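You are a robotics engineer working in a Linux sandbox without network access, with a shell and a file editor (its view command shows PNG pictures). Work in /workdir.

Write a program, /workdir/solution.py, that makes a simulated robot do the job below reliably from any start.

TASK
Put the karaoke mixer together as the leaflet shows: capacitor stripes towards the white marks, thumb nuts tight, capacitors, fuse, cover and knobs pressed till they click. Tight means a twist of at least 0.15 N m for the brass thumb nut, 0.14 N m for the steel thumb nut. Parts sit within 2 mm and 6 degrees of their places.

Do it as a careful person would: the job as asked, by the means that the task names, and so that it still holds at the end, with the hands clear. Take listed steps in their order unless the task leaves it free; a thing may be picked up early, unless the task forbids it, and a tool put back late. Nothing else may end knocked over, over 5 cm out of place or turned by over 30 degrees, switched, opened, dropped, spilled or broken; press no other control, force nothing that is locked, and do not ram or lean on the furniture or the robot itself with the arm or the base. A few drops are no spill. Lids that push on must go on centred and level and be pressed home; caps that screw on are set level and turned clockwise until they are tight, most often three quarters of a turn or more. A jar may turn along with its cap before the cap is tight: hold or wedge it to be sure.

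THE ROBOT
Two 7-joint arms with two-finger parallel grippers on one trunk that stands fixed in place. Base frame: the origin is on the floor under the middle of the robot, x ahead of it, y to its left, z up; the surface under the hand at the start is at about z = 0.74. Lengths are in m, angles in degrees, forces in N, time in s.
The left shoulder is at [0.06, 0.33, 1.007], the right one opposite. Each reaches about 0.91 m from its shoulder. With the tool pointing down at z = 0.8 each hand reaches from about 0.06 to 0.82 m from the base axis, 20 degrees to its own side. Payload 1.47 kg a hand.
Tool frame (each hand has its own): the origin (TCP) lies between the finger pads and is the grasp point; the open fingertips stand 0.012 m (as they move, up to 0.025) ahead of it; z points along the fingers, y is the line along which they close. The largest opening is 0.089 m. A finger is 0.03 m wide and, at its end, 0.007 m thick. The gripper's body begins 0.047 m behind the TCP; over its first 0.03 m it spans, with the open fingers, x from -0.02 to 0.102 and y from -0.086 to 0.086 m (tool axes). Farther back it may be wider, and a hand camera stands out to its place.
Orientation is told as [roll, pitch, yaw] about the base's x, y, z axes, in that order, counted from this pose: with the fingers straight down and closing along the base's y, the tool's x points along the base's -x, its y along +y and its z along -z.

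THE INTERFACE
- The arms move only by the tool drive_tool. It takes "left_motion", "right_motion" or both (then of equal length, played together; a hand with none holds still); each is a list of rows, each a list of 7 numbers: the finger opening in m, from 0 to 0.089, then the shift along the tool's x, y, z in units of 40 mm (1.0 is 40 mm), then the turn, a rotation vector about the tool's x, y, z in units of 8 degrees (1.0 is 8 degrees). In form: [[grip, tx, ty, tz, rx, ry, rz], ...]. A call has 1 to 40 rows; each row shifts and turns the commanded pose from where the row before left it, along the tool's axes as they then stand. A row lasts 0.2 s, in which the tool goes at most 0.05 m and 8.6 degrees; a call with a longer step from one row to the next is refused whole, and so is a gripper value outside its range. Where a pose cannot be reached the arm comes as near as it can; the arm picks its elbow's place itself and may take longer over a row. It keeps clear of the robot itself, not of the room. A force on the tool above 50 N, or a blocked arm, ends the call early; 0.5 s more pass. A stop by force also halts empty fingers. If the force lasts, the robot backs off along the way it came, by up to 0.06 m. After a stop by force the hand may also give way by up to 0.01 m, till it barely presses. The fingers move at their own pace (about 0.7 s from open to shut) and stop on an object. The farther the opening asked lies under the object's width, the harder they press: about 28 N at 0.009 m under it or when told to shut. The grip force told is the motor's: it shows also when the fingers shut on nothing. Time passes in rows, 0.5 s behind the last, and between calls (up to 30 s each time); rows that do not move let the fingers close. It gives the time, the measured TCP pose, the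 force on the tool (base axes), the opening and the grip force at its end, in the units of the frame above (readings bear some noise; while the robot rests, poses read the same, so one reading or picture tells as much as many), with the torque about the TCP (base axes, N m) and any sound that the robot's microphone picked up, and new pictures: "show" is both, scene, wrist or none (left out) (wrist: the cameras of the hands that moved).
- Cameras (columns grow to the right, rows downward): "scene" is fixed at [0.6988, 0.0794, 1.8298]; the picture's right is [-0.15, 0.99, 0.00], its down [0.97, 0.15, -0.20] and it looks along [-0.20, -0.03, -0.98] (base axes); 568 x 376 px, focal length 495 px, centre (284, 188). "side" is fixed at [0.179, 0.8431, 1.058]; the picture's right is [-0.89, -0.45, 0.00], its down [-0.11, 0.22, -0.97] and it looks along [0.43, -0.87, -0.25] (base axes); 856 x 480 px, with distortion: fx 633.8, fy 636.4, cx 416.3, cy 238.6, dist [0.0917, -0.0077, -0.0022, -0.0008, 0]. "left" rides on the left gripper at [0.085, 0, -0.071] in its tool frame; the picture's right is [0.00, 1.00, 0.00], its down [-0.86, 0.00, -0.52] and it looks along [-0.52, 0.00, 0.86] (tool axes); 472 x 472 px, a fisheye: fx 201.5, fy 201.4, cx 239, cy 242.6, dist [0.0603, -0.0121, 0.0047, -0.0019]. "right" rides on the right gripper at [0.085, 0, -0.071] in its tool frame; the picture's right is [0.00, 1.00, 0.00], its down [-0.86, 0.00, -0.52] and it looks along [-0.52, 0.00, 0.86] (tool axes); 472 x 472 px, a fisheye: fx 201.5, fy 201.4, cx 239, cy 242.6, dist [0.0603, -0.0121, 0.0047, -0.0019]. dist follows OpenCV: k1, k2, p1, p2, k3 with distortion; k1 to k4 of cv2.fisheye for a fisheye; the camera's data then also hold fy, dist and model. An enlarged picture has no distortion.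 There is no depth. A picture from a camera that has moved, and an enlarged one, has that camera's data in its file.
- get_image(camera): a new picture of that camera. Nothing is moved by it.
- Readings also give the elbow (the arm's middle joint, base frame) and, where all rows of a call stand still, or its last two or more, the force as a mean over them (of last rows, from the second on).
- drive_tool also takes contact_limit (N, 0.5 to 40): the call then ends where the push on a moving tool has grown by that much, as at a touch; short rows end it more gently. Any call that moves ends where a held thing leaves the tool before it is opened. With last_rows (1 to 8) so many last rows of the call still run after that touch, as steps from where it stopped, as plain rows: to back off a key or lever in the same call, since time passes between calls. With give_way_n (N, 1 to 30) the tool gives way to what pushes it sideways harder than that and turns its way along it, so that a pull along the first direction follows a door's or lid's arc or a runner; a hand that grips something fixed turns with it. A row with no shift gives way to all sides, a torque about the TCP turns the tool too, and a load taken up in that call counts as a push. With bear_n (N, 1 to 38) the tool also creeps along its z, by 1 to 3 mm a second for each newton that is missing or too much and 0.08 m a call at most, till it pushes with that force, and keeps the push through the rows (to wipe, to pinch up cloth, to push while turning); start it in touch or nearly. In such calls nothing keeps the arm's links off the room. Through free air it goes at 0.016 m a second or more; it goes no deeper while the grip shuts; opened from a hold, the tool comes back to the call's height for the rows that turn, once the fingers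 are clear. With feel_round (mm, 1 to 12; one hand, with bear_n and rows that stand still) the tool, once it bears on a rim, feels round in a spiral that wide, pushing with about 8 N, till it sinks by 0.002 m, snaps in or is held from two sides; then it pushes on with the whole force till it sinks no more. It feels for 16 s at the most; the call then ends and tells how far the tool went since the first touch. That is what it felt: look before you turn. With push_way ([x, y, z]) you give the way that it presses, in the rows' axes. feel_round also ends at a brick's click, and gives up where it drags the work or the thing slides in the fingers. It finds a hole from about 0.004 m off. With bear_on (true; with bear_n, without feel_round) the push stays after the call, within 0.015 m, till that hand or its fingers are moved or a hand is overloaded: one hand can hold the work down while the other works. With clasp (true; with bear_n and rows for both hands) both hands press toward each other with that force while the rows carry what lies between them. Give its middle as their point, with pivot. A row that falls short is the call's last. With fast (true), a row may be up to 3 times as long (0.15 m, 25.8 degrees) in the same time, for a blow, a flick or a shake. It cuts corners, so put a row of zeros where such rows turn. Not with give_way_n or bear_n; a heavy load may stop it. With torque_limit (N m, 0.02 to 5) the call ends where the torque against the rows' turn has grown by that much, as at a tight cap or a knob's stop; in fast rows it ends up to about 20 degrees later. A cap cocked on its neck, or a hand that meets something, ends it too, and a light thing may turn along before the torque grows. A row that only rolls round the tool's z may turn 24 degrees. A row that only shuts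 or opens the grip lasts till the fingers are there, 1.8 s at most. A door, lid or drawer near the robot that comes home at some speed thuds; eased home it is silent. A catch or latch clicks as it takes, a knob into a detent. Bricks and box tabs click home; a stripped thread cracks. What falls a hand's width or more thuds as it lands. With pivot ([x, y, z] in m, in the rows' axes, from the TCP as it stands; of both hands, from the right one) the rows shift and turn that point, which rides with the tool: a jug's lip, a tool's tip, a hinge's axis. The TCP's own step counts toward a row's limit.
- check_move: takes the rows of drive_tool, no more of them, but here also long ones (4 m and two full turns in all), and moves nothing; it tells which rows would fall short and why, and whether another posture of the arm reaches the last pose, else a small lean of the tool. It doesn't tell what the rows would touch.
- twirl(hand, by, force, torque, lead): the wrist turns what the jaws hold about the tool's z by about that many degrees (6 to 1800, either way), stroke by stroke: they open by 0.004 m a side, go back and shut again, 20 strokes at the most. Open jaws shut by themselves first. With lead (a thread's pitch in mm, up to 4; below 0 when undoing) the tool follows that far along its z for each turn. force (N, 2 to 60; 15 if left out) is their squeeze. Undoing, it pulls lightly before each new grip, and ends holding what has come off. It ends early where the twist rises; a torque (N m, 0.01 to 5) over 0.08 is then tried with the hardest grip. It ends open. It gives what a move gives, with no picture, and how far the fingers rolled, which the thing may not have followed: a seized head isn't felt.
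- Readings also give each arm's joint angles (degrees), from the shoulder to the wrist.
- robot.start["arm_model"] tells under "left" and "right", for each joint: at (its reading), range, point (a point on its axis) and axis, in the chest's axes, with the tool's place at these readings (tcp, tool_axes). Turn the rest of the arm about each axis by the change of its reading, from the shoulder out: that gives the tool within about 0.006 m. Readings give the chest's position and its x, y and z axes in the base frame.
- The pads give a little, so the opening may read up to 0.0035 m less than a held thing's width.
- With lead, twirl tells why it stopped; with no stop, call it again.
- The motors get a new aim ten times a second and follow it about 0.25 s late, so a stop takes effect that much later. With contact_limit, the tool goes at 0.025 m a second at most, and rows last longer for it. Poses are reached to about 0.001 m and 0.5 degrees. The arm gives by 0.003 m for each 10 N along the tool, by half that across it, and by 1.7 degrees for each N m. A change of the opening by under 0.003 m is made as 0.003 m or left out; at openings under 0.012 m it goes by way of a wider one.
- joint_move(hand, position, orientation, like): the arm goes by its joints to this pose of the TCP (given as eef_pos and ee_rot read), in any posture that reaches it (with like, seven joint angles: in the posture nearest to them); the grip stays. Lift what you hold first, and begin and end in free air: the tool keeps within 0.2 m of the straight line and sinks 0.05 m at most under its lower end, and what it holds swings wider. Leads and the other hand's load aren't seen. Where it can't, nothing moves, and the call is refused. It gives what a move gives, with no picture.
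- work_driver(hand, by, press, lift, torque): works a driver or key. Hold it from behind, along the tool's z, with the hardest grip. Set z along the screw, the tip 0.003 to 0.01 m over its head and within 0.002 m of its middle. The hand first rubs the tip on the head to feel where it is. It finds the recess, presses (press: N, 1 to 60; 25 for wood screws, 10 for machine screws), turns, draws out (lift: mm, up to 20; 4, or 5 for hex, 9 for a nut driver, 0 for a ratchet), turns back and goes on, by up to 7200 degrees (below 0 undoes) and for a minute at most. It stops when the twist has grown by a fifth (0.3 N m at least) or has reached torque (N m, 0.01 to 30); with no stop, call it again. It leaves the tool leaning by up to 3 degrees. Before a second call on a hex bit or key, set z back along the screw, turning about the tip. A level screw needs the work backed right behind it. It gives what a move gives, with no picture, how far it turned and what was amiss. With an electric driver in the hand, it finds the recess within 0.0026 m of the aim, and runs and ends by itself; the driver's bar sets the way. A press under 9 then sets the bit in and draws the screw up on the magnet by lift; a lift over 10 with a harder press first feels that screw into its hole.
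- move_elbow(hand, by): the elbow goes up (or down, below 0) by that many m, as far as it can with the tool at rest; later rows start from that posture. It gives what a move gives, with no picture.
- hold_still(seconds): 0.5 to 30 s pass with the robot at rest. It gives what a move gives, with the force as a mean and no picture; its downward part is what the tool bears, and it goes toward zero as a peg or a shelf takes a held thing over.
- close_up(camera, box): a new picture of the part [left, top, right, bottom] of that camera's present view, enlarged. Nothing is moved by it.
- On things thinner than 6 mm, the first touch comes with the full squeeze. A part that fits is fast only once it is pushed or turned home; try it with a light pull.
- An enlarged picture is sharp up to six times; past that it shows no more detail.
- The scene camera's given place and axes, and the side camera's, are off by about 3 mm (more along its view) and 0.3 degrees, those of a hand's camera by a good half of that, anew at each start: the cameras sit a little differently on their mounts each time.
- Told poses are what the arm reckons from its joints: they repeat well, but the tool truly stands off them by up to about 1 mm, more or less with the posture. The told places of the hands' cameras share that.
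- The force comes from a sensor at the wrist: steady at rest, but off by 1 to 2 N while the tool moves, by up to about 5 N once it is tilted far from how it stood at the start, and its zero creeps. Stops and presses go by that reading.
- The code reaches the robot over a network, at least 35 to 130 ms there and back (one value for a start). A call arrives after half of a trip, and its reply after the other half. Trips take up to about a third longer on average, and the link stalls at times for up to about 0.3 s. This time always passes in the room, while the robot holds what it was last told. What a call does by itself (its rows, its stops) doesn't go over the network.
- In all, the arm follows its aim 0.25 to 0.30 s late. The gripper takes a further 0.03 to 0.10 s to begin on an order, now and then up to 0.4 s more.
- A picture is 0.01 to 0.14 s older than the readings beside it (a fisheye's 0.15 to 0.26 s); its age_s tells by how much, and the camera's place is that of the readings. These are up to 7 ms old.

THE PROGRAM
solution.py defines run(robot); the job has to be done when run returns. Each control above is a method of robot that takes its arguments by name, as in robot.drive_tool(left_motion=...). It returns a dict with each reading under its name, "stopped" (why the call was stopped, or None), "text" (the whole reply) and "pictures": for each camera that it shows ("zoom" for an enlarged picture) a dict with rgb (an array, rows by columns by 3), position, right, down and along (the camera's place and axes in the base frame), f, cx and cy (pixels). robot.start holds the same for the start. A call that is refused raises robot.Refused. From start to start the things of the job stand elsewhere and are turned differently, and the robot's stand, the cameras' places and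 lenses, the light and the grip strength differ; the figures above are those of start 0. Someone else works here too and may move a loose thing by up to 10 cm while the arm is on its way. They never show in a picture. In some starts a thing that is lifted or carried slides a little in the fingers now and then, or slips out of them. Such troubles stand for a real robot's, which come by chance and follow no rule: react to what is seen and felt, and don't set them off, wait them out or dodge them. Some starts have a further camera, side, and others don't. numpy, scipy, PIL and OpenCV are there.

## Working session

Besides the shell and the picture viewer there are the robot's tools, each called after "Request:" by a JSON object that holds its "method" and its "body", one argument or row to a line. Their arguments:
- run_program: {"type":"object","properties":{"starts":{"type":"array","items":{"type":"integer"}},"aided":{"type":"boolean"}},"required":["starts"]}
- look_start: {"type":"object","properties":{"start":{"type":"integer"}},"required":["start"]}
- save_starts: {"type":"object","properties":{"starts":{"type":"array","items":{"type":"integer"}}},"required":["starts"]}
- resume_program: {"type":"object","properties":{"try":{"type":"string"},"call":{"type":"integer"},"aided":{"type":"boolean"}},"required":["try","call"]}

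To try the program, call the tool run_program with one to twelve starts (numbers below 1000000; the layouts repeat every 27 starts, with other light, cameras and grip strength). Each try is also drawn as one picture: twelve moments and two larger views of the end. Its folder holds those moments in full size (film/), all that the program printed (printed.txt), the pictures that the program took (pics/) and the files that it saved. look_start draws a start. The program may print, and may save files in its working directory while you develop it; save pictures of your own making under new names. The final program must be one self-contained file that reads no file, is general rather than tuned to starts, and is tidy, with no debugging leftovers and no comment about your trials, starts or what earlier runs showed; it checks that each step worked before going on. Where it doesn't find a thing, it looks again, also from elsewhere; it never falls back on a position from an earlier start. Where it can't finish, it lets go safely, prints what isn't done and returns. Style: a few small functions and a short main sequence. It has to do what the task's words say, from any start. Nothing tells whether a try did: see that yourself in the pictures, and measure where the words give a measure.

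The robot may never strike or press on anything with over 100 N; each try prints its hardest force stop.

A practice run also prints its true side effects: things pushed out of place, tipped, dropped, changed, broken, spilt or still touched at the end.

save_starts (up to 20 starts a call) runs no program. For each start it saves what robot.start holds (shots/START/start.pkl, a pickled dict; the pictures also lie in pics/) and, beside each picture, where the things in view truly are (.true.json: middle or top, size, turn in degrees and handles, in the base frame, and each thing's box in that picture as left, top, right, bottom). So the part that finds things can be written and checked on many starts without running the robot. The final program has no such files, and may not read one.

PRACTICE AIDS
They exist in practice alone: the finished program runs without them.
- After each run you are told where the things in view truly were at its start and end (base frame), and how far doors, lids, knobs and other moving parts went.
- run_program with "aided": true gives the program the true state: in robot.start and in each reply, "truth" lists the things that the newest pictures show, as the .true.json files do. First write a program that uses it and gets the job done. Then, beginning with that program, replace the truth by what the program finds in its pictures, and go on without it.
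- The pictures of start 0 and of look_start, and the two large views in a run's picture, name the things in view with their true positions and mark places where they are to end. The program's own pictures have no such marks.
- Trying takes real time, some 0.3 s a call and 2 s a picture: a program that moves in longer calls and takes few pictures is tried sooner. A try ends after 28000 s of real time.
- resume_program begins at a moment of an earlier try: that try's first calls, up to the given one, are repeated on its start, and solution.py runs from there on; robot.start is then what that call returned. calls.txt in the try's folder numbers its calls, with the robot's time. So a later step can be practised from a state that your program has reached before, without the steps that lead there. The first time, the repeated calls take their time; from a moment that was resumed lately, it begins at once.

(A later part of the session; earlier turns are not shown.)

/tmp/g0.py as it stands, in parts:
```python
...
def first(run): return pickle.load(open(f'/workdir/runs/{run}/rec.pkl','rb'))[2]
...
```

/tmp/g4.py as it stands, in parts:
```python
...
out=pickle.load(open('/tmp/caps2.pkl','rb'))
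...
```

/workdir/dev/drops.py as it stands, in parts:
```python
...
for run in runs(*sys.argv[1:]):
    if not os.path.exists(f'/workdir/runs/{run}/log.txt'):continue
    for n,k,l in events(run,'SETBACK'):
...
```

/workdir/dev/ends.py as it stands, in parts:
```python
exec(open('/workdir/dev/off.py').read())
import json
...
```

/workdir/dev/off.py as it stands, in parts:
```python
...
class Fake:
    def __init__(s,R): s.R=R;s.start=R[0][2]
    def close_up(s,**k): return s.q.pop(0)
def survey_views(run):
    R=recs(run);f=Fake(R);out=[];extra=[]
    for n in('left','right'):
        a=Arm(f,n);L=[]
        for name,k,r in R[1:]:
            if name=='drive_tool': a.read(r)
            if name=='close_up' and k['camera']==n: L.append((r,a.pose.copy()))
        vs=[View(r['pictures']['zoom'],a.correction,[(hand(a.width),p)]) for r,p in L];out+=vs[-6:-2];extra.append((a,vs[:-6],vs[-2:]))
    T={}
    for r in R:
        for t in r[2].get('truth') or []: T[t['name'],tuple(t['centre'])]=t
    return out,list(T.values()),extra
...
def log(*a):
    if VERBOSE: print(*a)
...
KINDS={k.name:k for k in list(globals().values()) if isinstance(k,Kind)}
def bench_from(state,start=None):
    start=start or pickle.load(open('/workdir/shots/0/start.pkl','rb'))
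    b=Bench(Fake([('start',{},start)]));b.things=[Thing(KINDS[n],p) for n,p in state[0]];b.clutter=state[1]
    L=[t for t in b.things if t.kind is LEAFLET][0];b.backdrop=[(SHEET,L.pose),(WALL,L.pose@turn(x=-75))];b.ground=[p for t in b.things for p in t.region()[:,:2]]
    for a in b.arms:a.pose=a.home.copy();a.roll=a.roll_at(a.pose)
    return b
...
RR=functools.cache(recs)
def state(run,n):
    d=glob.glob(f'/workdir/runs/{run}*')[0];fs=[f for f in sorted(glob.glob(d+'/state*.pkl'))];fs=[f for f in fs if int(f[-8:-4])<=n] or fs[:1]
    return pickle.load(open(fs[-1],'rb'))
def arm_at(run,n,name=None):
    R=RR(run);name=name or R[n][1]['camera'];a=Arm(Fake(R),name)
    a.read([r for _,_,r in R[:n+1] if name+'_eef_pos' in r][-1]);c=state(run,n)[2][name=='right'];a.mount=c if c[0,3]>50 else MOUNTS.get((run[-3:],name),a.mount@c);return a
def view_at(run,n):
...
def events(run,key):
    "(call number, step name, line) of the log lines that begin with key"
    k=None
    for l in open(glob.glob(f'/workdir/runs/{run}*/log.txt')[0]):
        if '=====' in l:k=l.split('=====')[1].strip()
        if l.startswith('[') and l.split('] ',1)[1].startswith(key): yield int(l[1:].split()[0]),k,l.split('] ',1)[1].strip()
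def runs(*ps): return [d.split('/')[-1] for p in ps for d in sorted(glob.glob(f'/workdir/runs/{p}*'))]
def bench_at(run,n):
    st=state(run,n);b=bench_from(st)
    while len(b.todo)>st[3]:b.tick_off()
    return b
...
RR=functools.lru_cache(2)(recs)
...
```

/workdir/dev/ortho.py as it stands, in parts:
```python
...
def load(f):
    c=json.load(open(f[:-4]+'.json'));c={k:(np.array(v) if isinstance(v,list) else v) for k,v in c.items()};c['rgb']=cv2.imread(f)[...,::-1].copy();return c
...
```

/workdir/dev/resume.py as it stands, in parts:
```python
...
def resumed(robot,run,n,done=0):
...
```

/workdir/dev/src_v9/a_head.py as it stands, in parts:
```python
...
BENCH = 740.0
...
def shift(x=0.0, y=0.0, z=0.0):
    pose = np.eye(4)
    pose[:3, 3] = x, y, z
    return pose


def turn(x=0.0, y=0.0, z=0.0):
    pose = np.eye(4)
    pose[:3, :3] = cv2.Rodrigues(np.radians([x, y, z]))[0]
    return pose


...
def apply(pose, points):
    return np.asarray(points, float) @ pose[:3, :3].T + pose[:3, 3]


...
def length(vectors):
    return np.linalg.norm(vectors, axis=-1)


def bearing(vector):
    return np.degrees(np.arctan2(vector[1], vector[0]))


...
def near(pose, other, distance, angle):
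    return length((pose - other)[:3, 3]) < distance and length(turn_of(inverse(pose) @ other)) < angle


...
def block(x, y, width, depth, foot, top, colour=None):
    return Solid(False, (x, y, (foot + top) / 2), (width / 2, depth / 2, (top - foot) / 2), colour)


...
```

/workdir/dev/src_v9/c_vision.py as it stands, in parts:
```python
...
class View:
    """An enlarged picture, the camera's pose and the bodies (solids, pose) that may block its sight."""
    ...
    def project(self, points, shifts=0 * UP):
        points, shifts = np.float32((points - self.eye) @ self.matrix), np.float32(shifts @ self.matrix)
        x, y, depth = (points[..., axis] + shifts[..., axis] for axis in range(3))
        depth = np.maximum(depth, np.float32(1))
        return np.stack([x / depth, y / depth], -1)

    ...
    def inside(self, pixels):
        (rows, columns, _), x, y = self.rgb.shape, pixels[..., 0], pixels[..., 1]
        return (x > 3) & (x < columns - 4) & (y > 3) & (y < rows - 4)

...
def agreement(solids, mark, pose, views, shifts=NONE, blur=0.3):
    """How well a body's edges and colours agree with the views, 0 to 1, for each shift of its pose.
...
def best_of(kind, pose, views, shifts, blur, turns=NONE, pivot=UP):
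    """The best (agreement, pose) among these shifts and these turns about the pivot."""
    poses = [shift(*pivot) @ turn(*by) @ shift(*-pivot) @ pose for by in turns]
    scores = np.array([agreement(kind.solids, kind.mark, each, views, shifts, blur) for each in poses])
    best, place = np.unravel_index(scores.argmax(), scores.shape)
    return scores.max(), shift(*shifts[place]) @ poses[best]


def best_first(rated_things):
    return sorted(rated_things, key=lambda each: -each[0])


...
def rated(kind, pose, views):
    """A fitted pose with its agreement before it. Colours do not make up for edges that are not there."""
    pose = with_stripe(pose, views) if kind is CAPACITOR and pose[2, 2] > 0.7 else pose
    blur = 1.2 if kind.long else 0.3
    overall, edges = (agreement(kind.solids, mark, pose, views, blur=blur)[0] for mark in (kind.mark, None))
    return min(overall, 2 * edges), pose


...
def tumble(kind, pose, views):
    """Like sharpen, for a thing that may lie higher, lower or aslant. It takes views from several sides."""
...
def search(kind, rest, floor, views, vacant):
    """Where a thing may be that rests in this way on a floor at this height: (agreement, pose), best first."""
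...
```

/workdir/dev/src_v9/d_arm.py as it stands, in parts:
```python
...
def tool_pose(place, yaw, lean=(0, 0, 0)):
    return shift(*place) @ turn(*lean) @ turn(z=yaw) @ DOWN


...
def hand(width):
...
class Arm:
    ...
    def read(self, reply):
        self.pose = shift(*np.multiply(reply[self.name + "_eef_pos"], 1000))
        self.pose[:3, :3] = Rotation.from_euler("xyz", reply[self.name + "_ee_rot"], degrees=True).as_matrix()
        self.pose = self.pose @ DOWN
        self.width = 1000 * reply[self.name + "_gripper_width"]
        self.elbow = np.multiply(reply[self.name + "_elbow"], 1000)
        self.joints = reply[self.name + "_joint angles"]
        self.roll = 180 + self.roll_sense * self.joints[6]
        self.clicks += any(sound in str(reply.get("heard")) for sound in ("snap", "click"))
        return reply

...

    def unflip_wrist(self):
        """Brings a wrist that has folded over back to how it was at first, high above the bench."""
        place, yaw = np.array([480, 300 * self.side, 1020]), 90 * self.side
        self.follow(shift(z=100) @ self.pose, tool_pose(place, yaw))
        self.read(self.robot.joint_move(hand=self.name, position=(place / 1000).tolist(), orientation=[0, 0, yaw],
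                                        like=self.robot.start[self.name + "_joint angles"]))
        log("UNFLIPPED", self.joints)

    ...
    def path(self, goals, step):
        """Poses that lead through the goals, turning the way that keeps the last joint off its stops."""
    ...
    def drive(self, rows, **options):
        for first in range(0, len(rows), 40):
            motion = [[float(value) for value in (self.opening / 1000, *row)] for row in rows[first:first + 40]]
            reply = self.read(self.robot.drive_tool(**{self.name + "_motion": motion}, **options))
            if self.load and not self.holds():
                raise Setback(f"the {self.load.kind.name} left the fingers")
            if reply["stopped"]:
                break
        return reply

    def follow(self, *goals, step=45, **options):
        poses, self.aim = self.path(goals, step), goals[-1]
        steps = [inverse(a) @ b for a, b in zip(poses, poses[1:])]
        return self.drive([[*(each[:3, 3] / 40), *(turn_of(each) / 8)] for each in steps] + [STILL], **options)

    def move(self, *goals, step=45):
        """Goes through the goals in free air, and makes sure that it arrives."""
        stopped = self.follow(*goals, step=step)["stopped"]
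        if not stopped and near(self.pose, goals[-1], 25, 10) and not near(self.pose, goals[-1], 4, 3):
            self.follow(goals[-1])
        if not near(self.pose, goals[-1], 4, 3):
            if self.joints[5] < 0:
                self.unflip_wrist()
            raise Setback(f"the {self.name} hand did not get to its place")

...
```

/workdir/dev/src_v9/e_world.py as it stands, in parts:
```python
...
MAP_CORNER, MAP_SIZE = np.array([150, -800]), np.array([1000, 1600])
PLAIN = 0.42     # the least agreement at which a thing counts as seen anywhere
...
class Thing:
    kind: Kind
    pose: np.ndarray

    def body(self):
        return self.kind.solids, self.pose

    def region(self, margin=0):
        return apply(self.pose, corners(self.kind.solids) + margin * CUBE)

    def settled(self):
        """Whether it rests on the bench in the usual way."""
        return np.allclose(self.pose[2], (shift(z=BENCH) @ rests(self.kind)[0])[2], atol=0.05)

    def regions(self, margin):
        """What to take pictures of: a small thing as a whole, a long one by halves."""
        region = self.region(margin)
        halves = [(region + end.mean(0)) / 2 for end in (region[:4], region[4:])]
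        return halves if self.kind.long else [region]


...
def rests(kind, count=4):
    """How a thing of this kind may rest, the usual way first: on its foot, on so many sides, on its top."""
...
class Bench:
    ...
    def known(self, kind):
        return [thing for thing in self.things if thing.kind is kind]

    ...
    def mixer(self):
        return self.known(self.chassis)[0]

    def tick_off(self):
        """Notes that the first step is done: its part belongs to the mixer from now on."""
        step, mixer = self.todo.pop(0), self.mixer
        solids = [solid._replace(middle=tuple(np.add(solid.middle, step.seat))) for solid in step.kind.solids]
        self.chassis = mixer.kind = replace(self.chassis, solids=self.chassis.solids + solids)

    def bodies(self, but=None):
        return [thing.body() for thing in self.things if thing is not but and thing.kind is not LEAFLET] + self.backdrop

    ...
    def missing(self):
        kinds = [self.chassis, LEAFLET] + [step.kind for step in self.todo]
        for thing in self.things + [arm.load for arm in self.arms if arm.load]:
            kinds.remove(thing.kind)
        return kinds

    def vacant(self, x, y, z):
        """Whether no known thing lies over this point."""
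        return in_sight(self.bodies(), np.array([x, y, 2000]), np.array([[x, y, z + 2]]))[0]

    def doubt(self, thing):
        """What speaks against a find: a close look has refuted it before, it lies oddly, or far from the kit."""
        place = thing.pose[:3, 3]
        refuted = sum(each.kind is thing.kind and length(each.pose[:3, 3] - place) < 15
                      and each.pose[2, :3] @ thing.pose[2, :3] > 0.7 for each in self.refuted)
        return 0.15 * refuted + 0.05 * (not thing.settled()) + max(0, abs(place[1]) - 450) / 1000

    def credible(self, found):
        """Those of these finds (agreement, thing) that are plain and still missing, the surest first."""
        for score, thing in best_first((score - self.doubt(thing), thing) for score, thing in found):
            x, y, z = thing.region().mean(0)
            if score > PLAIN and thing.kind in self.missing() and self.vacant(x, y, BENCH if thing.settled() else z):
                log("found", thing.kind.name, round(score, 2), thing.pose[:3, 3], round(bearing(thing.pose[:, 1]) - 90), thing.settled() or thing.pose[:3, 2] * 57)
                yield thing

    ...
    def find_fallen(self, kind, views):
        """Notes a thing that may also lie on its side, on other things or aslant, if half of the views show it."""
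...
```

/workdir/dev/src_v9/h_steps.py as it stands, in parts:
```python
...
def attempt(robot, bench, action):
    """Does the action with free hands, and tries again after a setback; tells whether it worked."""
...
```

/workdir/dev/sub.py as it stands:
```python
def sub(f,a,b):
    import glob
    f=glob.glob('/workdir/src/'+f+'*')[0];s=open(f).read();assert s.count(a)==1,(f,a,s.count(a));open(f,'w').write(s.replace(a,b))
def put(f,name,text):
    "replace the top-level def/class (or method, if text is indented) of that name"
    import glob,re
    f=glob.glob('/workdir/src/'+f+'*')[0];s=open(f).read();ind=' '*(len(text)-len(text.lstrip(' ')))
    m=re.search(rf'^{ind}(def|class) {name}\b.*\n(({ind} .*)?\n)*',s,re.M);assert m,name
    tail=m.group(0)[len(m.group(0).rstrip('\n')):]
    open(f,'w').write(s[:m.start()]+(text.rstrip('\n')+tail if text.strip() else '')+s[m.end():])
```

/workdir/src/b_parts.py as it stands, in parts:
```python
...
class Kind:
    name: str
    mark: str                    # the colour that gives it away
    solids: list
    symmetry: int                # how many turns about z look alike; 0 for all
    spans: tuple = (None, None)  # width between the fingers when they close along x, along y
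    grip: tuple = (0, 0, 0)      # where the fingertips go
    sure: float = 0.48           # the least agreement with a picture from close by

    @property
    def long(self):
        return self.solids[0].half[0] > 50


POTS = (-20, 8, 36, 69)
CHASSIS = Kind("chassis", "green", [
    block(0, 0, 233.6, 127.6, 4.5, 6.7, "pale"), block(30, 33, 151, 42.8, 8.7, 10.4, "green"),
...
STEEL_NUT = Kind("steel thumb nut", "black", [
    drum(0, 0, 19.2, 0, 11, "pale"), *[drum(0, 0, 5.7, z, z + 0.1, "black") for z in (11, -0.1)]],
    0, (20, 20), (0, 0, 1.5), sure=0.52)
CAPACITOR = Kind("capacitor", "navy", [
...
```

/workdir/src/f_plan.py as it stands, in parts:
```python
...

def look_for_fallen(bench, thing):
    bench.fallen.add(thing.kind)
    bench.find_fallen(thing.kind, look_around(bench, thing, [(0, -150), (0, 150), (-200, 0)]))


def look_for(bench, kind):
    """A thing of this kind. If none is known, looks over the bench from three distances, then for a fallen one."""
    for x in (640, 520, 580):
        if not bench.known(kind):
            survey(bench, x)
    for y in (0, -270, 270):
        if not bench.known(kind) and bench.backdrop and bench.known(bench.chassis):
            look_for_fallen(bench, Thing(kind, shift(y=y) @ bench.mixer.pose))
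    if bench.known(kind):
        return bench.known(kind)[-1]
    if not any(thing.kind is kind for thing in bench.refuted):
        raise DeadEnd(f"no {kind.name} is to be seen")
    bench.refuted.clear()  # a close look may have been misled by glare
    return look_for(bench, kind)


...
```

```bash
cd /workdir && cat > /tmp/fb.py <<'E'
# builds a set of first looks after a drop
exec(open('dev/off.py').read())
D=[]
for run in runs('02','03'):
    if not os.path.exists(f'runs/{run}/log.txt') or not os.path.exists(f'runs/{run}/rec.pkl'): continue
    ev=[(n,k) for n,k,l in events(run,'SETBACK') if 'left the fingers' in l]
    for n,k in ev:
        try:
            R=RR(run);K=KINDS[k];ns=[i for i,(nm,_,_) in enumerate(R) if nm=='close_up' and i>n][:6 if K.long else 3]
            if len(ns)<3 or ns[-1]-n>22: continue
            b=bench_at(run,n)
            # the held one is not on the bench
            nxt=bench_at(run,ns[-1]+1) if state(run,ns[-1]+1) is not None else None
            ts=b.known(K)
            if ts: b.things.remove(ts[-1])
            b.ground=bench_at(run,50).ground
            fo=[l for m,_,l in events(run,'found') if m==ns[-1]];ins=[l for m,_,l in events(run,'inspect') if m>ns[-1]][:1]
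            A=[(R[i][2]['pictures']['zoom'],(a:=arm_at(run,i)).pose@a.mount,a.width,a.pose) for i in ns]
            D.append((run,n,k,A,[(t.kind.name,t.pose) for t in b.things],len(b.todo),b.ground))
            print(len(D)-1,run[:3],run[-3:],n,k,re.sub(' +',' ',fo[0][len(k)+6:]) if fo else None,'|',ins and ins[0][len(k)+8:][:5])
        except Exception as e: print('ERR',run,n,repr(e)[:50])
pickle.dump(D,open('/tmp/FALL.pkl','wb'))
E
python3 /tmp/fb.py | cut -c1-110
```

```text
0 021 148 74 clamp disc None | b nut
1 021 149 112 brass thumb nut None | [-0.1
2 022 166 259 tone board None | le 0.
3 022 184 118 brass thumb nut None | [-0.8
4 025 191 223 tone board None | []
5 025 198 369 face plate None |  0.89
6 025 198 384 face plate None | b nut
ERR 026_start110 77 KeyError(None)
ERR 026_start111 80 KeyError(None)
7 027 108 603 black knob  0.6 [395.6 -18.7 748.7] -29 [ 49.7 -28. 0. ] |  [-0.
8 027 110 437 steel thumb nut  0.47 [662.8 67.4 755.6] 85 [ 5. 56.8 -0. ] |  0.75
9 027 111 53 transformer  0.77 [622.4 201.3 740. ] 0 True |  0.7 
10 027 111 151 brass thumb nut  0.62 [595.2 0.9 746. ] 0 [ 0. 0. 57.] |  0.75
11 027 111 625 face plate  0.72 [492.6 26.8 743.8] -148 [-3.8 5.8 56.6] |  0.82
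12 028 112 51 transformer  0.78 [845. 203.1 740. ] 0 True |  0.78
13 028 112 195 brass thumb nut  0.76 [627.3 96.9 740. ] 0 True |  0.76
14 029 219 54 transformer  0.77 [603. 229. 740.] 0 True |  0.72
15 029 219 176 capacitor  0.61 [ 651.4 -320. 740. ] -63 True |  0.85
16 029 226 302 steel thumb nut  0.64 [731.8 128.9 740. ] 0 True |  0.72
17 030 120 195 fuse  0.79 [ 701. -222. 742.8] -105 True |  0.92
18 030 120 335 face plate  0.64 [564.7 -65.9 751.3] -95 [-17.6 1.5 54.2] |  0.43
19 030 120 512 black knob  0.76 [ 549. -176.4 740. ] 0 True |  0.64
20 030 121 171 fuse  0.7 [ 476.6 -139.2 742.8] -8 True |  0.92
21 030 121 294 face plate  0.84 [664.5 119.3 740. ] -90 True |  0.85
22 030 121 483 black knob  0.49 [500.5 -91.9 784.7] -163 [-54.4 -17. 0. ] |  0.7 
23 030 122 94 brass thumb nut  0.74 [678.2 111.2 740. ] 0 True |  0.63
24 030 122 236 heat sink  0.46 [ 587.4 -135.1 768.9] -268 [-3. 56.9 -0. ] |  -0.0
25 030 123 127 capacitor  0.62 [ 597.5 -164.3 740. ] 5 True |  0.74
26 030 123 247 tone board  0.58 [516.2 83.5 754.5] -76 [-6.4 -0.1 56.6] |  0.71
27 030 123 385 steel thumb nut  0.51 [570.4 76.6 773.8] 0 [-10.1 0. 56.1] |  0.54
28 030 123 515 black knob  0.82 [ 624.7 -306.1 740. ] 0 True |  0.78
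29 030 124 129 capacitor  0.42 [609.4 28.4 772. ] -180 [ 0. 0. -57.] |  0.23
30 030 125 55 transformer  0.79 [562.8 74. 740. ] 0 True |  0.7 
31 030 125 174 capacitor  0.49 [ 602.5 -154.5 740. ] -224 True |  0.5 
32 030 126 76 clamp disc  0.68 [674. 226.9 740. ] 0 True |  0.86
33 030 126 193 fuse  0.74 [ 788.5 -328.5 742.8] 48 True |  0.87
34 030 126 326 face plate  0.7 [671.1 52.5 755. ] -91 [30.7 -0.5 48. ] |  0.73
35 030 126 470 black knob  0.67 [539. -28.9 774.5] 0 [-0.2 -0.4 57. ] |  0.85
36 030 127 76 clamp disc  0.58 [610.8 80.5 740. ] 0 True |  0.55
37 030 127 265 heat sink  0.7 [ 554.4 -231.9 740. ] 57 True |  0.79
38 030 127 387 steel thumb nut  0.66 [510.5 87.5 740. ] 0 True |  0.8 
39 030 127 518 black knob  0.82 [ 580.8 -297.2 740. ] 0 True |  0.82
40 030 128 102 brass thumb nut  0.62 [591.3 231.3 740. ] 0 True |  0.61
41 030 128 231 heat sink  0.47 [ 620.3 -110.1 753.3] -182 [-55.4 1.6 13.3] |  0.63
42 030 128 391 steel thumb nut  0.64 [619.9 135.7 740. ] 0 True |  0.65
43 030 128 511 black knob  0.65 [ 513.2 -220.3 740. ] 0 True |  0.78
44 030 129 168 capacitor  0.65 [ 673.3 -229.7 746. ] -110 [ 0. -0. 57.] |  0.85
45 030 129 318 tone board  0.64 [600. 34.4 743.5] -91 [-0.2 2.3 57. ] |  0.74
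46 030 129 406 face plate  0.83 [807.8 -11.6 740. ] -85 True |  0.85
47 030 129 532 steel thumb nut  0.67 [706.4 230.1 740. ] 0 True |  0.8 
48 030 129 563 steel thumb nut  0.57 [600.9 -47.1 749.6] 1 [57. 0.7 0. ] | []
49 030 130 180 capacitor  0.44 [717.2 -50.4 778. ] -180 [ 0. 0. -57.] |  0.05
50 030 131 53 transformer  0.81 [627.2 -21.4 740. ] 0 True |  0.7 
51 030 131 180 capacitor  0.6 [ 600.2 -260.3 746. ] -105 [ 0. 0. 57.] |  0.89
52 030 131 363 face plate  0.73 [626.8 -47. 759.5] -91 [-2.2 9.3 56.2] |  0.84
53 030 131 528 black knob  0.83 [ 576.2 -317.1 740. ] 0 True |  0.82
54 032 231 95 brass thumb nut  0.7 [634.5 321.8 740. ] 0 True |  0.77
55 032 237 121 brass thumb nut  0.76 [627.2 34.3 740. ] 0 True |  0.81
56 032 237 302 tone board  0.71 [591.9 167.6 740. ] -94 True |  0.75
57 032 237 371 face plate  0.83 [809.1 -11.4 740. ] -91 True |  0.83
58 035 240 344 steel thumb nut  0.69 [549.3 333.1 740. ] 0 True |  0.76
59 035 243 301 steel thumb nut  0.63 [586.4 223.3 740. ] 0 True |  0.73
60 035 244 443 black knob  0.8 [ 628.2 -442.3 740. ] 0 True |  0.78
61 035 247 109 brass thumb nut  0.79 [694.9 245.4 740. ] 0 True |  0.7 
62 035 247 304 face plate  0.9 [759.9 70.7 740. ] -90 True |  0.91
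63 035 249 460 black knob  0.84 [ 662.1 -346.1 740. ] 0 True |  0.78
64 036 255 257 tone board  0.73 [660. 278.1 740. ] -1 True |  0.84
65 036 257 219 heat sink  0.73 [ 713.2 -454.5 740. ] -180 True |  0.85
66 036 259 501 cover  0.78 [ 720.2 -258.9 740. ] -270 True |  0.78
67 036 260 266 tone board  0.76 [521. 142.2 740. ] -31 True |  0.13
68 036 260 381 steel thumb nut  0.65 [575.9 171.5 740. ] 0 True |  0.74
69 036 260 506 black knob  0.62 [ 399.8 -342.6 748.8] -87 [ 3. -56.9 -0. ] |  0.7 
70 037 263 195 fuse  0.75 [563.4 146.3 742.7] -198 True |  0.9 
71 037 263 395 steel thumb nut  0.63 [621.2 174.2 740. ] 0 True |  0.76
72 037 267 101 brass thumb nut  0.77 [726.4 420.5 740. ] 0 True |  0.65
73 037 267 284 heat sink  0.55 [ 669.3 -140.1 776. ] -109 [ -0. 0. -57.] |  0.78
74 037 270 303 steel thumb nut  0.65 [540.4 253.8 740. ] 0 True |  0.77
75 037 270 475 cover  0.76 [ 659.5 -133.6 740. ] 88 True |  0.73
76 037 271 93 brass thumb nut  0.74 [805.9 285.9 740. ] 0 True |  0.73
77 037 272 141 capacitor  0.54 [ 638.4 -129.8 755. ] -153 [-50.6 -26.2 -0. ] |  0.73
78 037 272 287 tone board  0.77 [557.2 237.8 740. ] 84 True |  0.82
79 037 272 464 steel thumb nut  0.53 [672.1 78.3 749.6] -94 [ -4. -56.9 0. ] |  0.59
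```

```bash
cd /workdir && cat dev/sub.py && cat > /tmp/s.py <<'E'
exec(open('dev/sub.py').read())
sub('b','''    sure: float = 0.48           # the least agreement with a picture from close by
''','''    sure: float = 0.48           # the least agreement with a picture from close by
    knurl: tuple = ()            # ridges that catch the light when it lies on its side
''')
sub('b','''        return self.solids[0].half[0] > 50
''','''        return self.solids[0].half[0] > 50

    def looks(self, pose):
        return [*self.solids, *(self.knurl if abs(pose[2, 2]) < 0.7 else ())]
''')
sub('b','''    0, (20, 20), (0, 0, 1.5), sure=0.52)''','''    0, (20, 20), (0, 0, 1.5), sure=0.52,
    knurl=[block(*apply(turn(z=angle), (9.6, 0, 0))[:2], 0.01, 0.01, 3, 8) for angle in range(0, 360, 30)])''')
sub('c','agreement(kind.solids, kind.mark, each, views, shifts, blur)','agreement(kind.looks(each), kind.mark, each, views, shifts, blur)')
sub('c','(agreement(kind.solids, mark, pose, views, blur=blur)[0]','(agreement(kind.looks(pose), mark, pose, views, blur=blur)[0]')
E
python3 /tmp/s.py
cat > /tmp/fe.py <<'E'
exec(open('dev/off.py').read())
D=pickle.load(open('/tmp/FALL.pkl','rb'))
def case(i):
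    run,n,k,A,T,left,ground=D[i]
    b=bench_from((T,np.zeros(MAP_SIZE,np.uint8)))
    while len(b.todo)>left:b.tick_off()
    b.ground=ground
    return b,KINDS[k],[View(p,c,[(hand(w),ap),*b.bodies()]) for p,c,w,ap in A]
def cands(b,K,vs,top=3):
    L=[];c=b.credible
    def spy(found):
        found=list(found);L.extend(found);return c(found)
    b.credible=spy;n=len(b.things);b.find_fallen(K,vs);got=b.things[n:];out=[]
    for s,t in best_first((s-b.doubt(t),t) for s,t in L):
        m=t.region().mean(0)
        if got and t is got[0] or all(length(m-o[1])>8 for o in out): out.append((s,m,t))
    return ' | '.join(f"{'*' if got and t is got[0] else ''}{s:.2f} {m.round().astype(int).tolist()} {t.pose[2,2]:.1f}" for s,m,t in out[:top])
E
cat > /tmp/a.py <<'E'
exec(open('/tmp/fe.py').read())
kn=STEEL_NUT.knurl
for i,d in enumerate(D):
    if d[2]=='steel thumb nut':
        for k in ((),kn):
            STEEL_NUT.knurl=k;print(i,len(k),cands(*case(i)))
E
time python3 /tmp/a.py
```

```text
def sub(f,a,b):
    import glob
    f=glob.glob('/workdir/src/'+f+'*')[0];s=open(f).read();assert s.count(a)==1,(f,a,s.count(a));open(f,'w').write(s.replace(a,b))
def put(f,name,text):
    "replace the top-level def/class (or method, if text is indented) of that name"
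    import glob,re
    f=glob.glob('/workdir/src/'+f+'*')[0];s=open(f).read();ind=' '*(len(text)-len(text.lstrip(' ')))
    m=re.search(rf'^{ind}(def|class) {name}\b.*\n(({ind} .*)?\n)*',s,re.M);assert m,name
    tail=m.group(0)[len(m.group(0).rstrip('\n')):]
    open(f,'w').write(s[:m.start()]+(text.rstrip('\n')+tail if text.strip() else '')+s[m.end():])
8 0 *0.51 [698, 69, 750] 0.0 | 0.50 [670, 72, 756] 0.0 | 0.45 [649, 69, 782] 0.0
8 12 *0.51 [647, 192, 750] -0.0 | 0.41 [690, 62, 751] 1.0 | 0.29 [649, 74, 786] 0.0
16 0 *0.64 [732, 129, 745] 1.0 | 0.45 [642, -6, 750] 0.0 | 0.42 [780, 17, 750] 0.0
16 12 *0.64 [732, 129, 745] 1.0 | 0.44 [784, 14, 740] 0.3 | 0.37 [775, 16, 756] 0.0
27 0 *0.51 [569, 77, 779] 1.0 | 0.46 [590, -52, 756] 0.0 | 0.45 [576, 110, 780] 0.0
27 12 *0.51 [569, 77, 779] 1.0 | 0.44 [705, 15, 744] -0.5 | 0.42 [665, 8, 750] -0.0
38 0 *0.66 [510, 87, 745] 1.0 | 0.49 [535, 0, 780] -0.0 | 0.42 [562, 47, 750] 0.0
38 12 *0.66 [510, 87, 745] 1.0 | 0.46 [596, 99, 750] -0.0 | 0.42 [602, -38, 763] 1.0
42 0 *0.64 [620, 136, 745] 1.0 | 0.47 [486, 97, 750] 0.0 | 0.43 [476, 97, 753] 0.0
42 12 *0.64 [620, 136, 745] 1.0 | 0.42 [639, -41, 750] -0.0 | 0.40 [644, -40, 738] -0.7
47 0 *0.67 [706, 230, 745] 1.0 | 0.27 [706, 233, 756] -0.0
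47 12 *0.67 [706, 230, 745] 1.0 | 0.10 [710, 231, 756] -0.0
48 0 *0.57 [606, -47, 750] 0.0 | 0.48 [632, -79, 774] 0.1 | 0.45 [628, -2, 750] 0.2
48 12 *0.54 [626, -3, 750] 0.0 | 0.36 [633, -54, 780] 0.0 | 0.33 [638, -100, 781] 1.0
58 0 *0.69 [549, 333, 745] 1.0 | 0.31 [435, 304, 750] -0.0 | 0.30 [435, 323, 758] -0.3
58 12 *0.69 [549, 333, 745] 1.0 | 0.21 [436, 326, 750] 0.0 | 0.19 [434, 352, 756] 0.0
59 0 *0.63 [586, 223, 745] 1.0 | 0.47 [551, 101, 757] -0.1 | 0.41 [513, 74, 801] 0.0
59 12 *0.63 [586, 223, 745] 1.0 | 0.46 [553, 108, 746] -0.4 | 0.41 [478, 114, 742] 0.1
68 0 *0.65 [576, 171, 745] 1.0 | 0.47 [564, 46, 774] -0.0 | 0.45 [558, 20, 780] 0.0
68 12 *0.65 [576, 171, 745] 1.0 | 0.44 [558, 20, 780] 0.0 | 0.32 [568, 32, 762] 0.0
71 0 *0.63 [621, 174, 745] 1.0 | 0.53 [517, 72, 751] 0.2 | 0.44 [517, 56, 762] -0.0
71 12 *0.63 [621, 174, 745] 1.0 | 0.42 [566, 69, 777] 0.1 | 0.41 [725, 186, 750] 0.0
74 0 *0.65 [540, 254, 745] 1.0 | 0.48 [575, 116, 754] 0.4 | 0.44 [557, 119, 750] 0.0
74 12 *0.65 [540, 254, 745] 1.0 | 0.48 [480, 114, 756] 0.0 | 0.45 [579, 113, 752] 1.0
79 0 *0.53 [672, 73, 750] 0.0 | 0.48 [594, 80, 750] 0.0 | 0.44 [667, 68, 756] -0.0
79 12 *0.47 [671, 66, 756] 0.0 | 0.46 [506, 50, 750] -0.0 | 0.32 [609, 59, 793] 1.0
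real	5m11.575s
user	5m10.232s
sys	0m0.948s
```

```bash
cd /workdir && cat > /tmp/a.py <<'E'
exec(open('dev/off.py').read())
for run in runs('027','028','029','03'):
    if not os.path.exists(f'runs/{run}/log.txt'): continue
    for n,k,l in events(run,'found'):
        if l.endswith('True') or not os.path.exists(f'runs/{run}/state{n:04d}.pkl'): continue
        b=bench_at(run,n);t=b.things.pop()
        if t.kind.long or t.settled(): continue
        r=t.region();core=(r+r.mean(0))/2
        nx=[x for m,_,x in events(run,'') if m>n and x.split()[0] in('inspect','gripped','SETBACK')][:3]
        print(run[:3],run[-3:],n,t.kind.name,sum(not b.vacant(*p) for p in core),round(t.pose[2,2],1),[re.sub('.*? (-?0\.\d+).*',r'\1',x) if x[0]=='i' else x[:22] for x in nx])
E
python3 /tmp/a.py 2>&1 | grep -v Warn | cut -c1-120
```

```text
  print(run[:3],run[-3:],n,t.kind.name,sum(not b.vacant(*p) for p in core),round(t.pose[2,2],1),[re.sub('.*? (-?0\.\d+).
027 108 370 radio module 0 -0.0 ['0.32', 'SETBACK the radio modu', 'SETBACK no hand can ge']
027 108 460 steel thumb nut 0 1.0 ['0.68', '0.71', 'gripped 18.4 20']
027 109 87 clamp disc 0 0.9 ['0.71', 'gripped 17.6 18', '0.85']
027 110 159 capacitor 0 1.0 ['0.67', 'gripped 17.7 18', '0.87']
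027 110 261 heat sink 0 -0.0 ['0.62', 'gripped 34.1 34', '0.84']
027 110 510 silver knob 0 0.7 ['0.62', 'gripped 24.7 25', '0.77']
027 111 126 brass thumb nut 0 0.0 ['0.67', 'gripped 22.8 25', '0.56']
027 111 160 brass thumb nut 0 1.0 ['0.75', 'gripped 24.5 25', '0.65']
027 111 361 fuse 0 -0.0 ['0.59', 'gripped 18.7 19', '0.89']
027 111 809 steel thumb nut 0 0.8 ['0.8', '0.78', 'gripped 19.7 20']
027 115 182 capacitor 0 0.0 ['0.65', 'SETBACK the fingers me', '0.71']
027 119 274 heat sink 0 0.2 ['0.37', 'SETBACK the heat sink ', '0.31']
027 119 637 silver knob 0 0.0 ['0.32', 'SETBACK the silver kno', 'SETBACK no hand can ge']
028 109 152 capacitor 0 -0.0 ['0.78', 'gripped 17.6 18', '0.74']
028 109 311 heat sink 0 0.0 ['0.78', 'gripped 25.9 26', '0.8']
028 109 468 steel thumb nut 0 0.0 ['0.44', 'SETBACK the steel thum', '0.43']
028 109 481 steel thumb nut 0 0.0 ['0.43', 'SETBACK the steel thum', '0.26']
028 109 509 steel thumb nut 0 0.0 ['0.3', 'SETBACK the steel thum', '0.26']
028 109 523 steel thumb nut 0 0.0 ['0.26', 'SETBACK the steel thum', '0.56']
028 109 535 steel thumb nut 0 -0.0 ['0.56', 'gripped 18.4 20', '0.65']
028 109 592 steel thumb nut 0 0.0 ['0.29', 'SETBACK the steel thum', '0.8']
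028 109 674 silver knob 0 0.1 ['0.69', 'gripped 24.8 25', '0.74']
028 109 757 black knob 2 -0.0 ['0.38', 'SETBACK the black knob', '0.61']
028 109 770 black knob 0 -0.0 ['0.61', 'gripped 16.9 17', '0.78']
028 112 256 capacitor 0 -0.0 ['0.59', 'gripped 17.5 18', '0.85']
028 112 463 heat sink 0 -0.0 ['0.66', 'gripped 34.0 34', '0.71']
028 115 139 capacitor 0 1.0 ['0.38', 'SETBACK the capacitor ', '0.67']
028 115 408 heat sink 0 -0.0 ['0.81', 'gripped 26.1 26', '0.54']
028 115 490 heat sink 0 -0.0 ['0.26', 'SETBACK the heat sink ', '0.37']
028 115 503 heat sink 2 1.0 ['0.37', 'SETBACK the heat sink ', '0.29']
028 115 515 heat sink 0 -0.1 ['0.29', 'SETBACK the heat sink ', '0.52']
028 115 527 heat sink 4 -0.0 ['0.52', 'SETBACK the fingers me', '0.48']
028 115 873 black knob 0 0.0 ['0.57', 'gripped 16.8 17', '0.81']
028 120 482 heat sink 0 0.0 ['0.64', 'gripped 33.9 34', '0.84']
028 120 716 silver knob 0 -1.0 ['0.48', 'gripped 25.0 25', '0.61']
028 120 814 black knob 0 1.0 ['0.61', 'gripped 5.9 17', 'SETBACK the fingers di']
028 120 836 black knob 0 1.0 ['0.16', 'SETBACK the black knob', '0.32']
028 120 848 black knob 2 -0.0 ['0.32', 'SETBACK the black knob', '0.38']
028 120 864 black knob 0 1.0 ['0.38', 'SETBACK the black knob', '0.46']
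028 120 876 black knob 0 1.0 ['0.46', 'gripped 5.9 17', 'SETBACK the fingers di']
029 226 401 steel thumb nut 0 0.0 ['0.65', 'gripped 18.4 20', '0.68']
029 226 474 steel thumb nut 0 -0.0 ['0.35', 'SETBACK the steel thum', '0.31']
029 226 500 steel thumb nut 0 0.0 ['0.31', 'SETBACK the steel thum', '0.29']
029 226 595 steel thumb nut 2 0.0 ['0.33', 'SETBACK the steel thum', '0.51']
029 226 607 steel thumb nut 0 0.0 ['0.51', 'gripped 16.8 20', '0.52']
029 226 636 steel thumb nut 0 0.0 ['0.61', 'SETBACK the fingers me', '0.33']
030 121 492 black knob 0 0.0 ['0.7', 'gripped 16.9 17', '0.85']
030 122 245 heat sink 0 -0.0 ['-0.03', 'SETBACK the heat sink ', '0.09']
030 122 257 heat sink 0 -0.0 ['0.09', 'SETBACK the heat sink ', '0.15']
030 122 270 heat sink 0 0.2 ['0.15', 'SETBACK the heat sink ', '0.18']
030 123 394 steel thumb nut 0 1.0 ['0.54', 'gripped 19.6 20', '0.79']
030 124 138 capacitor 0 -1.0 ['0.23', 'SETBACK the capacitor ', '0.29']
030 124 151 capacitor 0 -1.0 ['0.29', 'SETBACK the capacitor ', '0.82']
030 124 412 capacitor 0 0.2 []
030 125 203 capacitor 0 -1.0 []
030 126 479 black knob 0 1.0 ['0.85', 'gripped 16.8 17', '0.85']
030 127 97 clamp disc 0 0.1 ['0.32', 'SETBACK the clamp disc', '0.75']
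030 127 111 clamp disc 0 0.9 ['0.75', 'gripped 17.6 18', '0.77']
030 128 240 heat sink 0 0.2 ['0.63', 'gripped 34.0 34', '0.8']
030 129 177 capacitor 0 1.0 ['0.85', 'gripped 17.5 18', '0.84']
030 129 572 steel thumb nut 4 0.0 []
030 130 190 capacitor 0 -1.0 ['0.05', 'SETBACK the capacitor ', '0.38']
030 131 189 capacitor 0 1.0 ['0.89', 'gripped 17.6 18', '0.85']
036 251 157 capacitor 0 -0.0 ['0.3', 'SETBACK the capacitor ', '0.42']
036 251 169 capacitor 0 1.0 ['0.42', 'SETBACK the capacitor ', '0.55']
036 251 184 capacitor 1 -0.0 ['0.55', '0.58', '0.46']
036 260 515 black knob 0 -0.0 ['0.7', 'gripped 16.8 17', '0.81']
037 267 294 heat sink 0 -1.0 ['0.78', 'gripped 26.0 26', '0.74']
037 272 150 capacitor 0 -0.0 ['0.73', 'gripped 18.0 18', '0.72']
037 272 475 steel thumb nut 2 0.0 ['0.59', 'SETBACK the fingers me', '0.31']
037 272 538 steel thumb nut 2 0.0 ['0.14', 'SETBACK the steel thum', '0.34']
037 272 589 steel thumb nut 0 0.0 ['0.24', 'SETBACK the steel thum', '0.33']
037 272 602 steel thumb nut 0 -0.0 ['0.33', 'SETBACK the steel thum', 'SETBACK no hand can ge']
037 272 618 steel thumb nut 4 0.0 ['SETBACK no hand can ge', '0.17', 'SETBACK the steel thum']
037 272 627 steel thumb nut 0 0.0 ['0.17', 'SETBACK the steel thum', 'SETBACK no hand can ge']
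037 272 639 steel thumb nut 4 -0.0 ['SETBACK no hand can ge']
```

```bash
cd /workdir && cat > /tmp/s.py <<'E'
exec(open('dev/sub.py').read())
sub('e','''    pose: np.ndarray

    def body''','''    pose: np.ndarray
    lost: object = None  # if it was found after a fall: the thing as it was before

    def body''')
put('e','credible','''    def credible(self, found):
        """Those of these finds (agreement, thing) that are plain and still missing, the surest first."""
        for score, thing in best_first((score - self.doubt(thing), thing) for score, thing in found):
            if score > PLAIN and thing.kind in self.missing() and all(self.vacant(*point) for point in thing.core()):
                log("found", thing.kind.name, round(score, 2), thing.pose[:3, 3], round(bearing(thing.pose[:, 1]) - 90), thing.settled() or thing.pose[:3, 2] * 57)
                yield thing
''')
sub('e','''    def regions(self, margin):''','''    def core(self):
        """Points over which nothing else can lie."""
        middle = self.region().mean(0)
        if self.settled():
            return [(*middle[:2], BENCH)]
        return [middle] if self.kind.long else [middle, *(self.region() + middle) / 2]

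    def regions(self, margin):''')
put('e','find_fallen','''    def find_fallen(self, lost, views):
        """Notes a lost thing that may also lie on its side, on others or aslant, if half of the views show it."""
        def possible(x, y, z):
            borne = x > front if z < BENCH + 8 else not self.vacant(x, y, z - 9 - max(kind.solids[0].half) / 5)
            shown = np.mean([view.inside(view.project((x, y, z))) for view in views]) >= 0.5
            return borne and shown and self.vacant(x, y, z)

        kind, front = lost.kind, np.min(self.ground, 0)[0] - 50
        ways = product(rests(kind, 4 // (kind.symmetry or 4)), np.arange(BENCH, BENCH + 50, 6))
        searches = [search(kind, rest, floor, views, possible) for rest, floor in ways]
        found = sum(searches, [])
        for _, level in best_first(each for some in searches for each in some[:2])[:6]:
            score, aslant = tumble(kind, level, views)
            if near(aslant, level, 50, 50):
                found.append((score - 0.06, aslant))  # a freer fit always agrees a little better
        self.things += islice(self.credible((score, Thing(kind, pose, lost)) for score, pose in found), 1)
''')
sub('f','bench.find_fallen(thing.kind, look_around','bench.find_fallen(thing, look_around')
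sub('f','''        look_for_fallen(bench, thing)
    else:''','''        look_for_fallen(bench, thing.lost or thing)
    else:''')
sub('f','''    for y in (0, -270, 270):
        if not bench.known(kind) and bench.backdrop and bench.known(bench.chassis):
            look_for_fallen(bench, Thing(kind, shift(y=y) @ bench.mixer.pose))''','''    for x, y in product((0, -150, 150), (0, -270, 270)):
        if not bench.known(kind) and bench.backdrop and bench.known(bench.chassis):
            look_for_fallen(bench, Thing(kind, shift(x, y) @ bench.mixer.pose))''')
put('d','unflip_wrist','''    def unwind(self):
        """Gives the arm its plainest posture, with the elbow up and no twist in it, high above the bench."""
        place, yaw = np.array([480, 300 * self.side, 1020]), 90 * self.side
        self.follow(shift(z=100) @ self.pose, tool_pose(place, yaw))
        self.read(self.robot.joint_move(hand=self.name, position=(place / 1000).tolist(), orientation=[0, 0, yaw],
                                        like=[0, 0, 0, 100, 0, 80, -90 * self.side]))
        log("UNWOUND", self.joints)
''')
sub('d','''            if self.joints[5] < 0:
                self.unflip_wrist()''','''            if abs(self.joints[0]) > 150 or self.joints[5] < 0:  # the shoulder or the wrist has folded over
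                self.unwind()''')
E
python3 /tmp/s.py; sed -i 's/b.find_fallen(K,vs)/b.find_fallen(Thing(K,None),vs)/' /tmp/fe.py
cat > /tmp/a.py <<'E'
exec(open('dev/off.py').read())
for run in ('037_start270','037_start268'):
  R=RR(run)
  for a,s in(('left',1),('right',-1)):
    L=[r for _,_,r in R if a+'_joint angles' in r and abs(r[a+'_ee_rot'][2]-90*s)<10]
    r=min(L,key=lambda r:length(np.subtract(r[a+'_eef_pos'],(.48,.3*s,1.02))));print(a,r[a+'_eef_pos'],r[a+'_ee_rot'],r[a+'_joint angles'])
    r=[r for _,_,r in R if a+'_joint angles' in r][-1];print(a,r[a+'_eef_pos'],r[a+'_ee_rot'],r[a+'_joint angles'])
E
python3 /tmp/a.py; grep -h UNFLIP runs/0*/log.txt | head; cat dev/resume.py; cat dev/build.sh; cat dev/rec.py
```

```text
left [0.3998, 0.3472, 1.0605] [0.1, 15.2, 90.0] [-14.8, -25.1, 1.3, 126.3, 15.4, 82.9, -106.1]
left [0.4, 0.4192, 0.9495] [-0.1, 0.0, 45.0] [-6.9, -22.1, -7.3, 141.6, -3.0, 60.3, -147.2]
right [0.454, -0.2681, 1.0602] [-0.1, 15.1, -90.0] [-14.3, -16.9, 12.5, 119.5, 19.1, 78.4, -96.4]
right [0.3995, -0.4197, 0.9498] [0.0, 0.1, -45.1] [-23.2, -22.1, 7.8, 141.4, 3.4, 60.6, -152.6]
left [0.6401, 0.3847, 1.06] [-0.1, 14.8, 90.1] [0.5, 25.0, -17.0, 70.0, 21.4, 89.9, -105.9]
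left [0.4006, 0.42, 0.9507] [0.0, -0.2, 45.1] [-2.1, -22.4, -11.6, 141.4, -5.2, 60.5, -145.2]
right [0.6403, -0.3849, 1.0598] [-0.1, 14.9, -90.2] [15.3, 29.3, -40.3, 68.8, 32.2, 93.8, -111.4]
right [0.4008, -0.4199, 0.9506] [-0.3, 0.0, -44.9] [-10.4, -21.7, -3.9, 141.1, -1.9, 60.7, -148.1]
[4 263] UNFLIPPED [-21.2, -18.1, 22.4, 125.1, 7.3, 71.9, -92.3]
[58 105] UNFLIPPED [-17.8, -17.8, 19.5, 125.2, 6.2, 71.9, -91.4]
[179 456] UNFLIPPED [19.5, -17.1, -13.2, 125.0, -4.1, 71.8, -81.8]
[249 566] UNFLIPPED [-66.6, 83.9, 127.9, 118.2, -64.2, 119.2, -29.5]
[58 105] UNFLIPPED [-16.9, -17.8, 18.7, 125.4, 5.9, 71.7, -90.9]
import glob
def resumed(robot,run,n,done=0):
    "a Bench as it was at the step start at or before call n of that run; done: further steps finished since"
    d=f'/workdir/runs/{run}';first=pickle.load(open(d+'/rec.pkl','rb'))[2]
    robot.start=first
    REC.f.seek(0);REC.f.truncate();pickle.dump(('start',{},robot.start),REC.f)
    st=pickle.load(open([f for f in sorted(glob.glob(d+'/state*.pkl')) if int(f[-8:-4])<=n][-1],'rb'))
    K={k.name:k for k in list(globals().values()) if isinstance(k,Kind)}
    b=Bench(robot);b.things=[Thing(K[n],p) for n,p in st[0]];b.clutter=st[1]
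    L=b.known(LEAFLET)[0];b.backdrop=[(SHEET,L.pose),(WALL,L.pose@turn(x=-75))];b.ground=[p for t in b.things for p in t.region()[:,:2]]
    for a,c in zip(b.arms,st[2]):a.mount=c;a.read(robot.hold_still(seconds=0.5));a.opening=round(a.width)
    while len(b.todo)>st[3]:b.tick_off()
    for _ in range(done):b.things.remove(b.known(b.todo[0].kind)[-1]);b.tick_off()
    save(b);return b
cd /workdir; cat src/*.py dev/rec.py > solution.py
cat >> solution.py <<'X'
_run=run
def run(robot):
    try: _run(Rec(robot))
    except Exception:
        import traceback;traceback.print_exc(file=sys.stdout)
X
[ -n "$1" ] && cat $1 >> solution.py; python3 -m py_compile solution.py
import pickle,sys,time
np.set_printoptions(precision=1,suppress=True,linewidth=170,legacy='1.25')
class Rec:
    def __init__(s,robot):
        global REC
        REC=s;s.r=robot;s.start=robot.start;s.Refused=robot.Refused;s.f=open('rec.pkl','wb');s.n=0;s.t=robot.start.get('time_s',0);s.truth=robot.start.get('truth');s.last=robot.start
        pickle.dump(('start',{},dict(robot.start)),s.f)
    def __getattr__(s,name):
        if name.startswith('__'): raise AttributeError(name)
        def call(**k):
            r=getattr(s.r,name)(**k);s.n+=1;s.t=r.get('time_s',s.t);s.last=r
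            if r.get('truth'):s.truth=r['truth']
            pickle.dump((name,k,dict(r)),s.f);s.f.flush()
            ls=[l[:110] for l in r['text'].split('\n') if not l.startswith(('time','left_','right_','chest','left joints','right joints','stops so far')) and 'changed by as much' not in l and 'mean' not in l]
            if ls and name not in('close_up','get_image'): log('   >',name,'|'.join(ls))
            return r
        return call
def log(*a): print(f'[{REC.n} {REC.t:.0f}]',*a)
sys.stdout=open('log.txt','w',buffering=1)
def save(b):
    pickle.dump(([(t.kind.name,t.pose) for t in b.things],b.clutter,[a.mount for a in b.arms],len(b.todo),[a.opening for a in b.arms]),open(f'state{REC.n:04d}.pkl','wb'));return ''
```

```bash
cd /workdir && sed -i 's/like=\[0, 0, 0, 100, 0, 80, -90 \* self.side\]/like=[0, 0, 0, 120, 0, 70, -90]/' src/d_arm.py && cat dev/resume.py > /tmp/x.py && cat >> /tmp/x.py <<'E'
def _run(robot):
    if robot.start['time_s']<960:
        b=resumed(robot,'037_start267',338)
    else:
        b=resumed(robot,'037_start272',455);b.things.remove(b.known(STEEL_NUT)[-1]);b.ground.append(np.array([502.,0]))
        a=b.arms[1];look_for_fallen(b,Thing(STEEL_NUT,shift(*a.pose[:3,3])))
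    attempt(robot,b,install);attempt(robot,b,park);log('END',len(b.todo))
E
sh dev/build.sh /tmp/x.py; grep "^\[338 \|^\[464 " runs/037_start267/log.txt runs/037_start272/log.txt | cut -c1-90
```

```text
runs/037_start267/log.txt:[338 951] ===== heat sink 
runs/037_start267/log.txt:[338 951] plan left 2.3 direct yaw 180 0 lean [0. 4.] 35
runs/037_start267/log.txt:[464 1155] gripped 26.0 26
runs/037_start272/log.txt:[338 653] at grip 0 [-0.1  0.   0. ] [ 0. -0. -0.] 0.77 24.0
runs/037_start272/log.txt:[464 988]    > drive_tool stopped in row 6 (right hand): the hel
runs/037_start272/log.txt:[464 988] SETBACK the steel thumb nut left the fingers
```

Request:
{"method": "resume_program", "body": {
  "try": "037_start267",
  "call": 338
}}

```text
start 267: the program ran to its end; ended at 1013 s after 44 calls; force stops 0; side effects: none; picture: runs/038_start267/film.png
truly, at the start (base frame, m): mixer chassis middle [0.567, 0.001, 0.764], turned -90.0 degrees; ring transformer middle [0.697, -0.061, 0.752], turned -66.0 degrees; clamp disc middle [0.596, 0.168, 0.743], turned 53.0 degrees; black heat sink middle [0.677, -0.157, 0.758], turned -157.0 degrees; brown tone board middle [0.481, 0.268, 0.754], turned -89.0 degrees; radio module middle [0.744, -0.327, 0.748], turned 75.0 degrees; blue face plate middle [0.699, 0.147, 0.753], turned -92.0 degrees; brass thumb nut middle [0.672, 0.406, 0.745], turned -135.0 degrees; blue capacitor middle [0.626, -0.318, 0.756], turned -169.0 degrees; blue capacitor middle [0.572, -0.315, 0.756], turned -18.0 degrees; red fuse middle [0.505, -0.366, 0.743], turned -127.0 degrees; steel thumb nut middle [0.55, 0.335, 0.745], turned -18.0 degrees; steel thumb nut middle [0.798, 0.298, 0.745], turned -80.0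 degrees; black knob middle [0.501, -0.172, 0.748], turned -38.0 degrees; black knob middle [0.561, -0.177, 0.748], turned 13.0 degrees; black knob middle [0.476, -0.25, 0.748], turned -65.0 degrees
truly, at the end (base frame, m): mixer chassis middle [0.567, 0.002, 0.764], turned -90.0 degrees; ring transformer middle [0.6, 0.082, 0.759], turned -80.0 degrees; clamp disc middle [0.601, 0.082, 0.774], turned 157.0 degrees; black heat sink middle [0.601, -0.08, 0.769], turned -90.0 degrees; brown tone board middle [0.481, 0.268, 0.754], turned -89.0 degrees; radio module middle [0.744, -0.327, 0.748], turned 75.0 degrees; blue face plate middle [0.699, 0.147, 0.753], turned -92.0 degrees; brass thumb nut middle [0.6, 0.083, 0.783], turned -162.0 degrees; blue capacitor middle [0.6, -0.006, 0.767], turned -90.0 degrees; blue capacitor middle [0.6, 0.028, 0.767], turned -90.0 degrees; red fuse middle [0.6, -0.04, 0.765], turned 90.0 degrees; steel thumb nut middle [0.55, 0.335, 0.745], turned -18.0 degrees; steel thumb nut middle [0.798, 0.298, 0.745], turned -80.0 degrees; black knob middle [0.501, -0.172, 0.748], turned -38.0 degrees; black knob middle [0.561, -0.177, 0.748], turned 13.0 degrees; black knob middle [0.476, -0.25, 0.748], turned -65.0 degrees
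```

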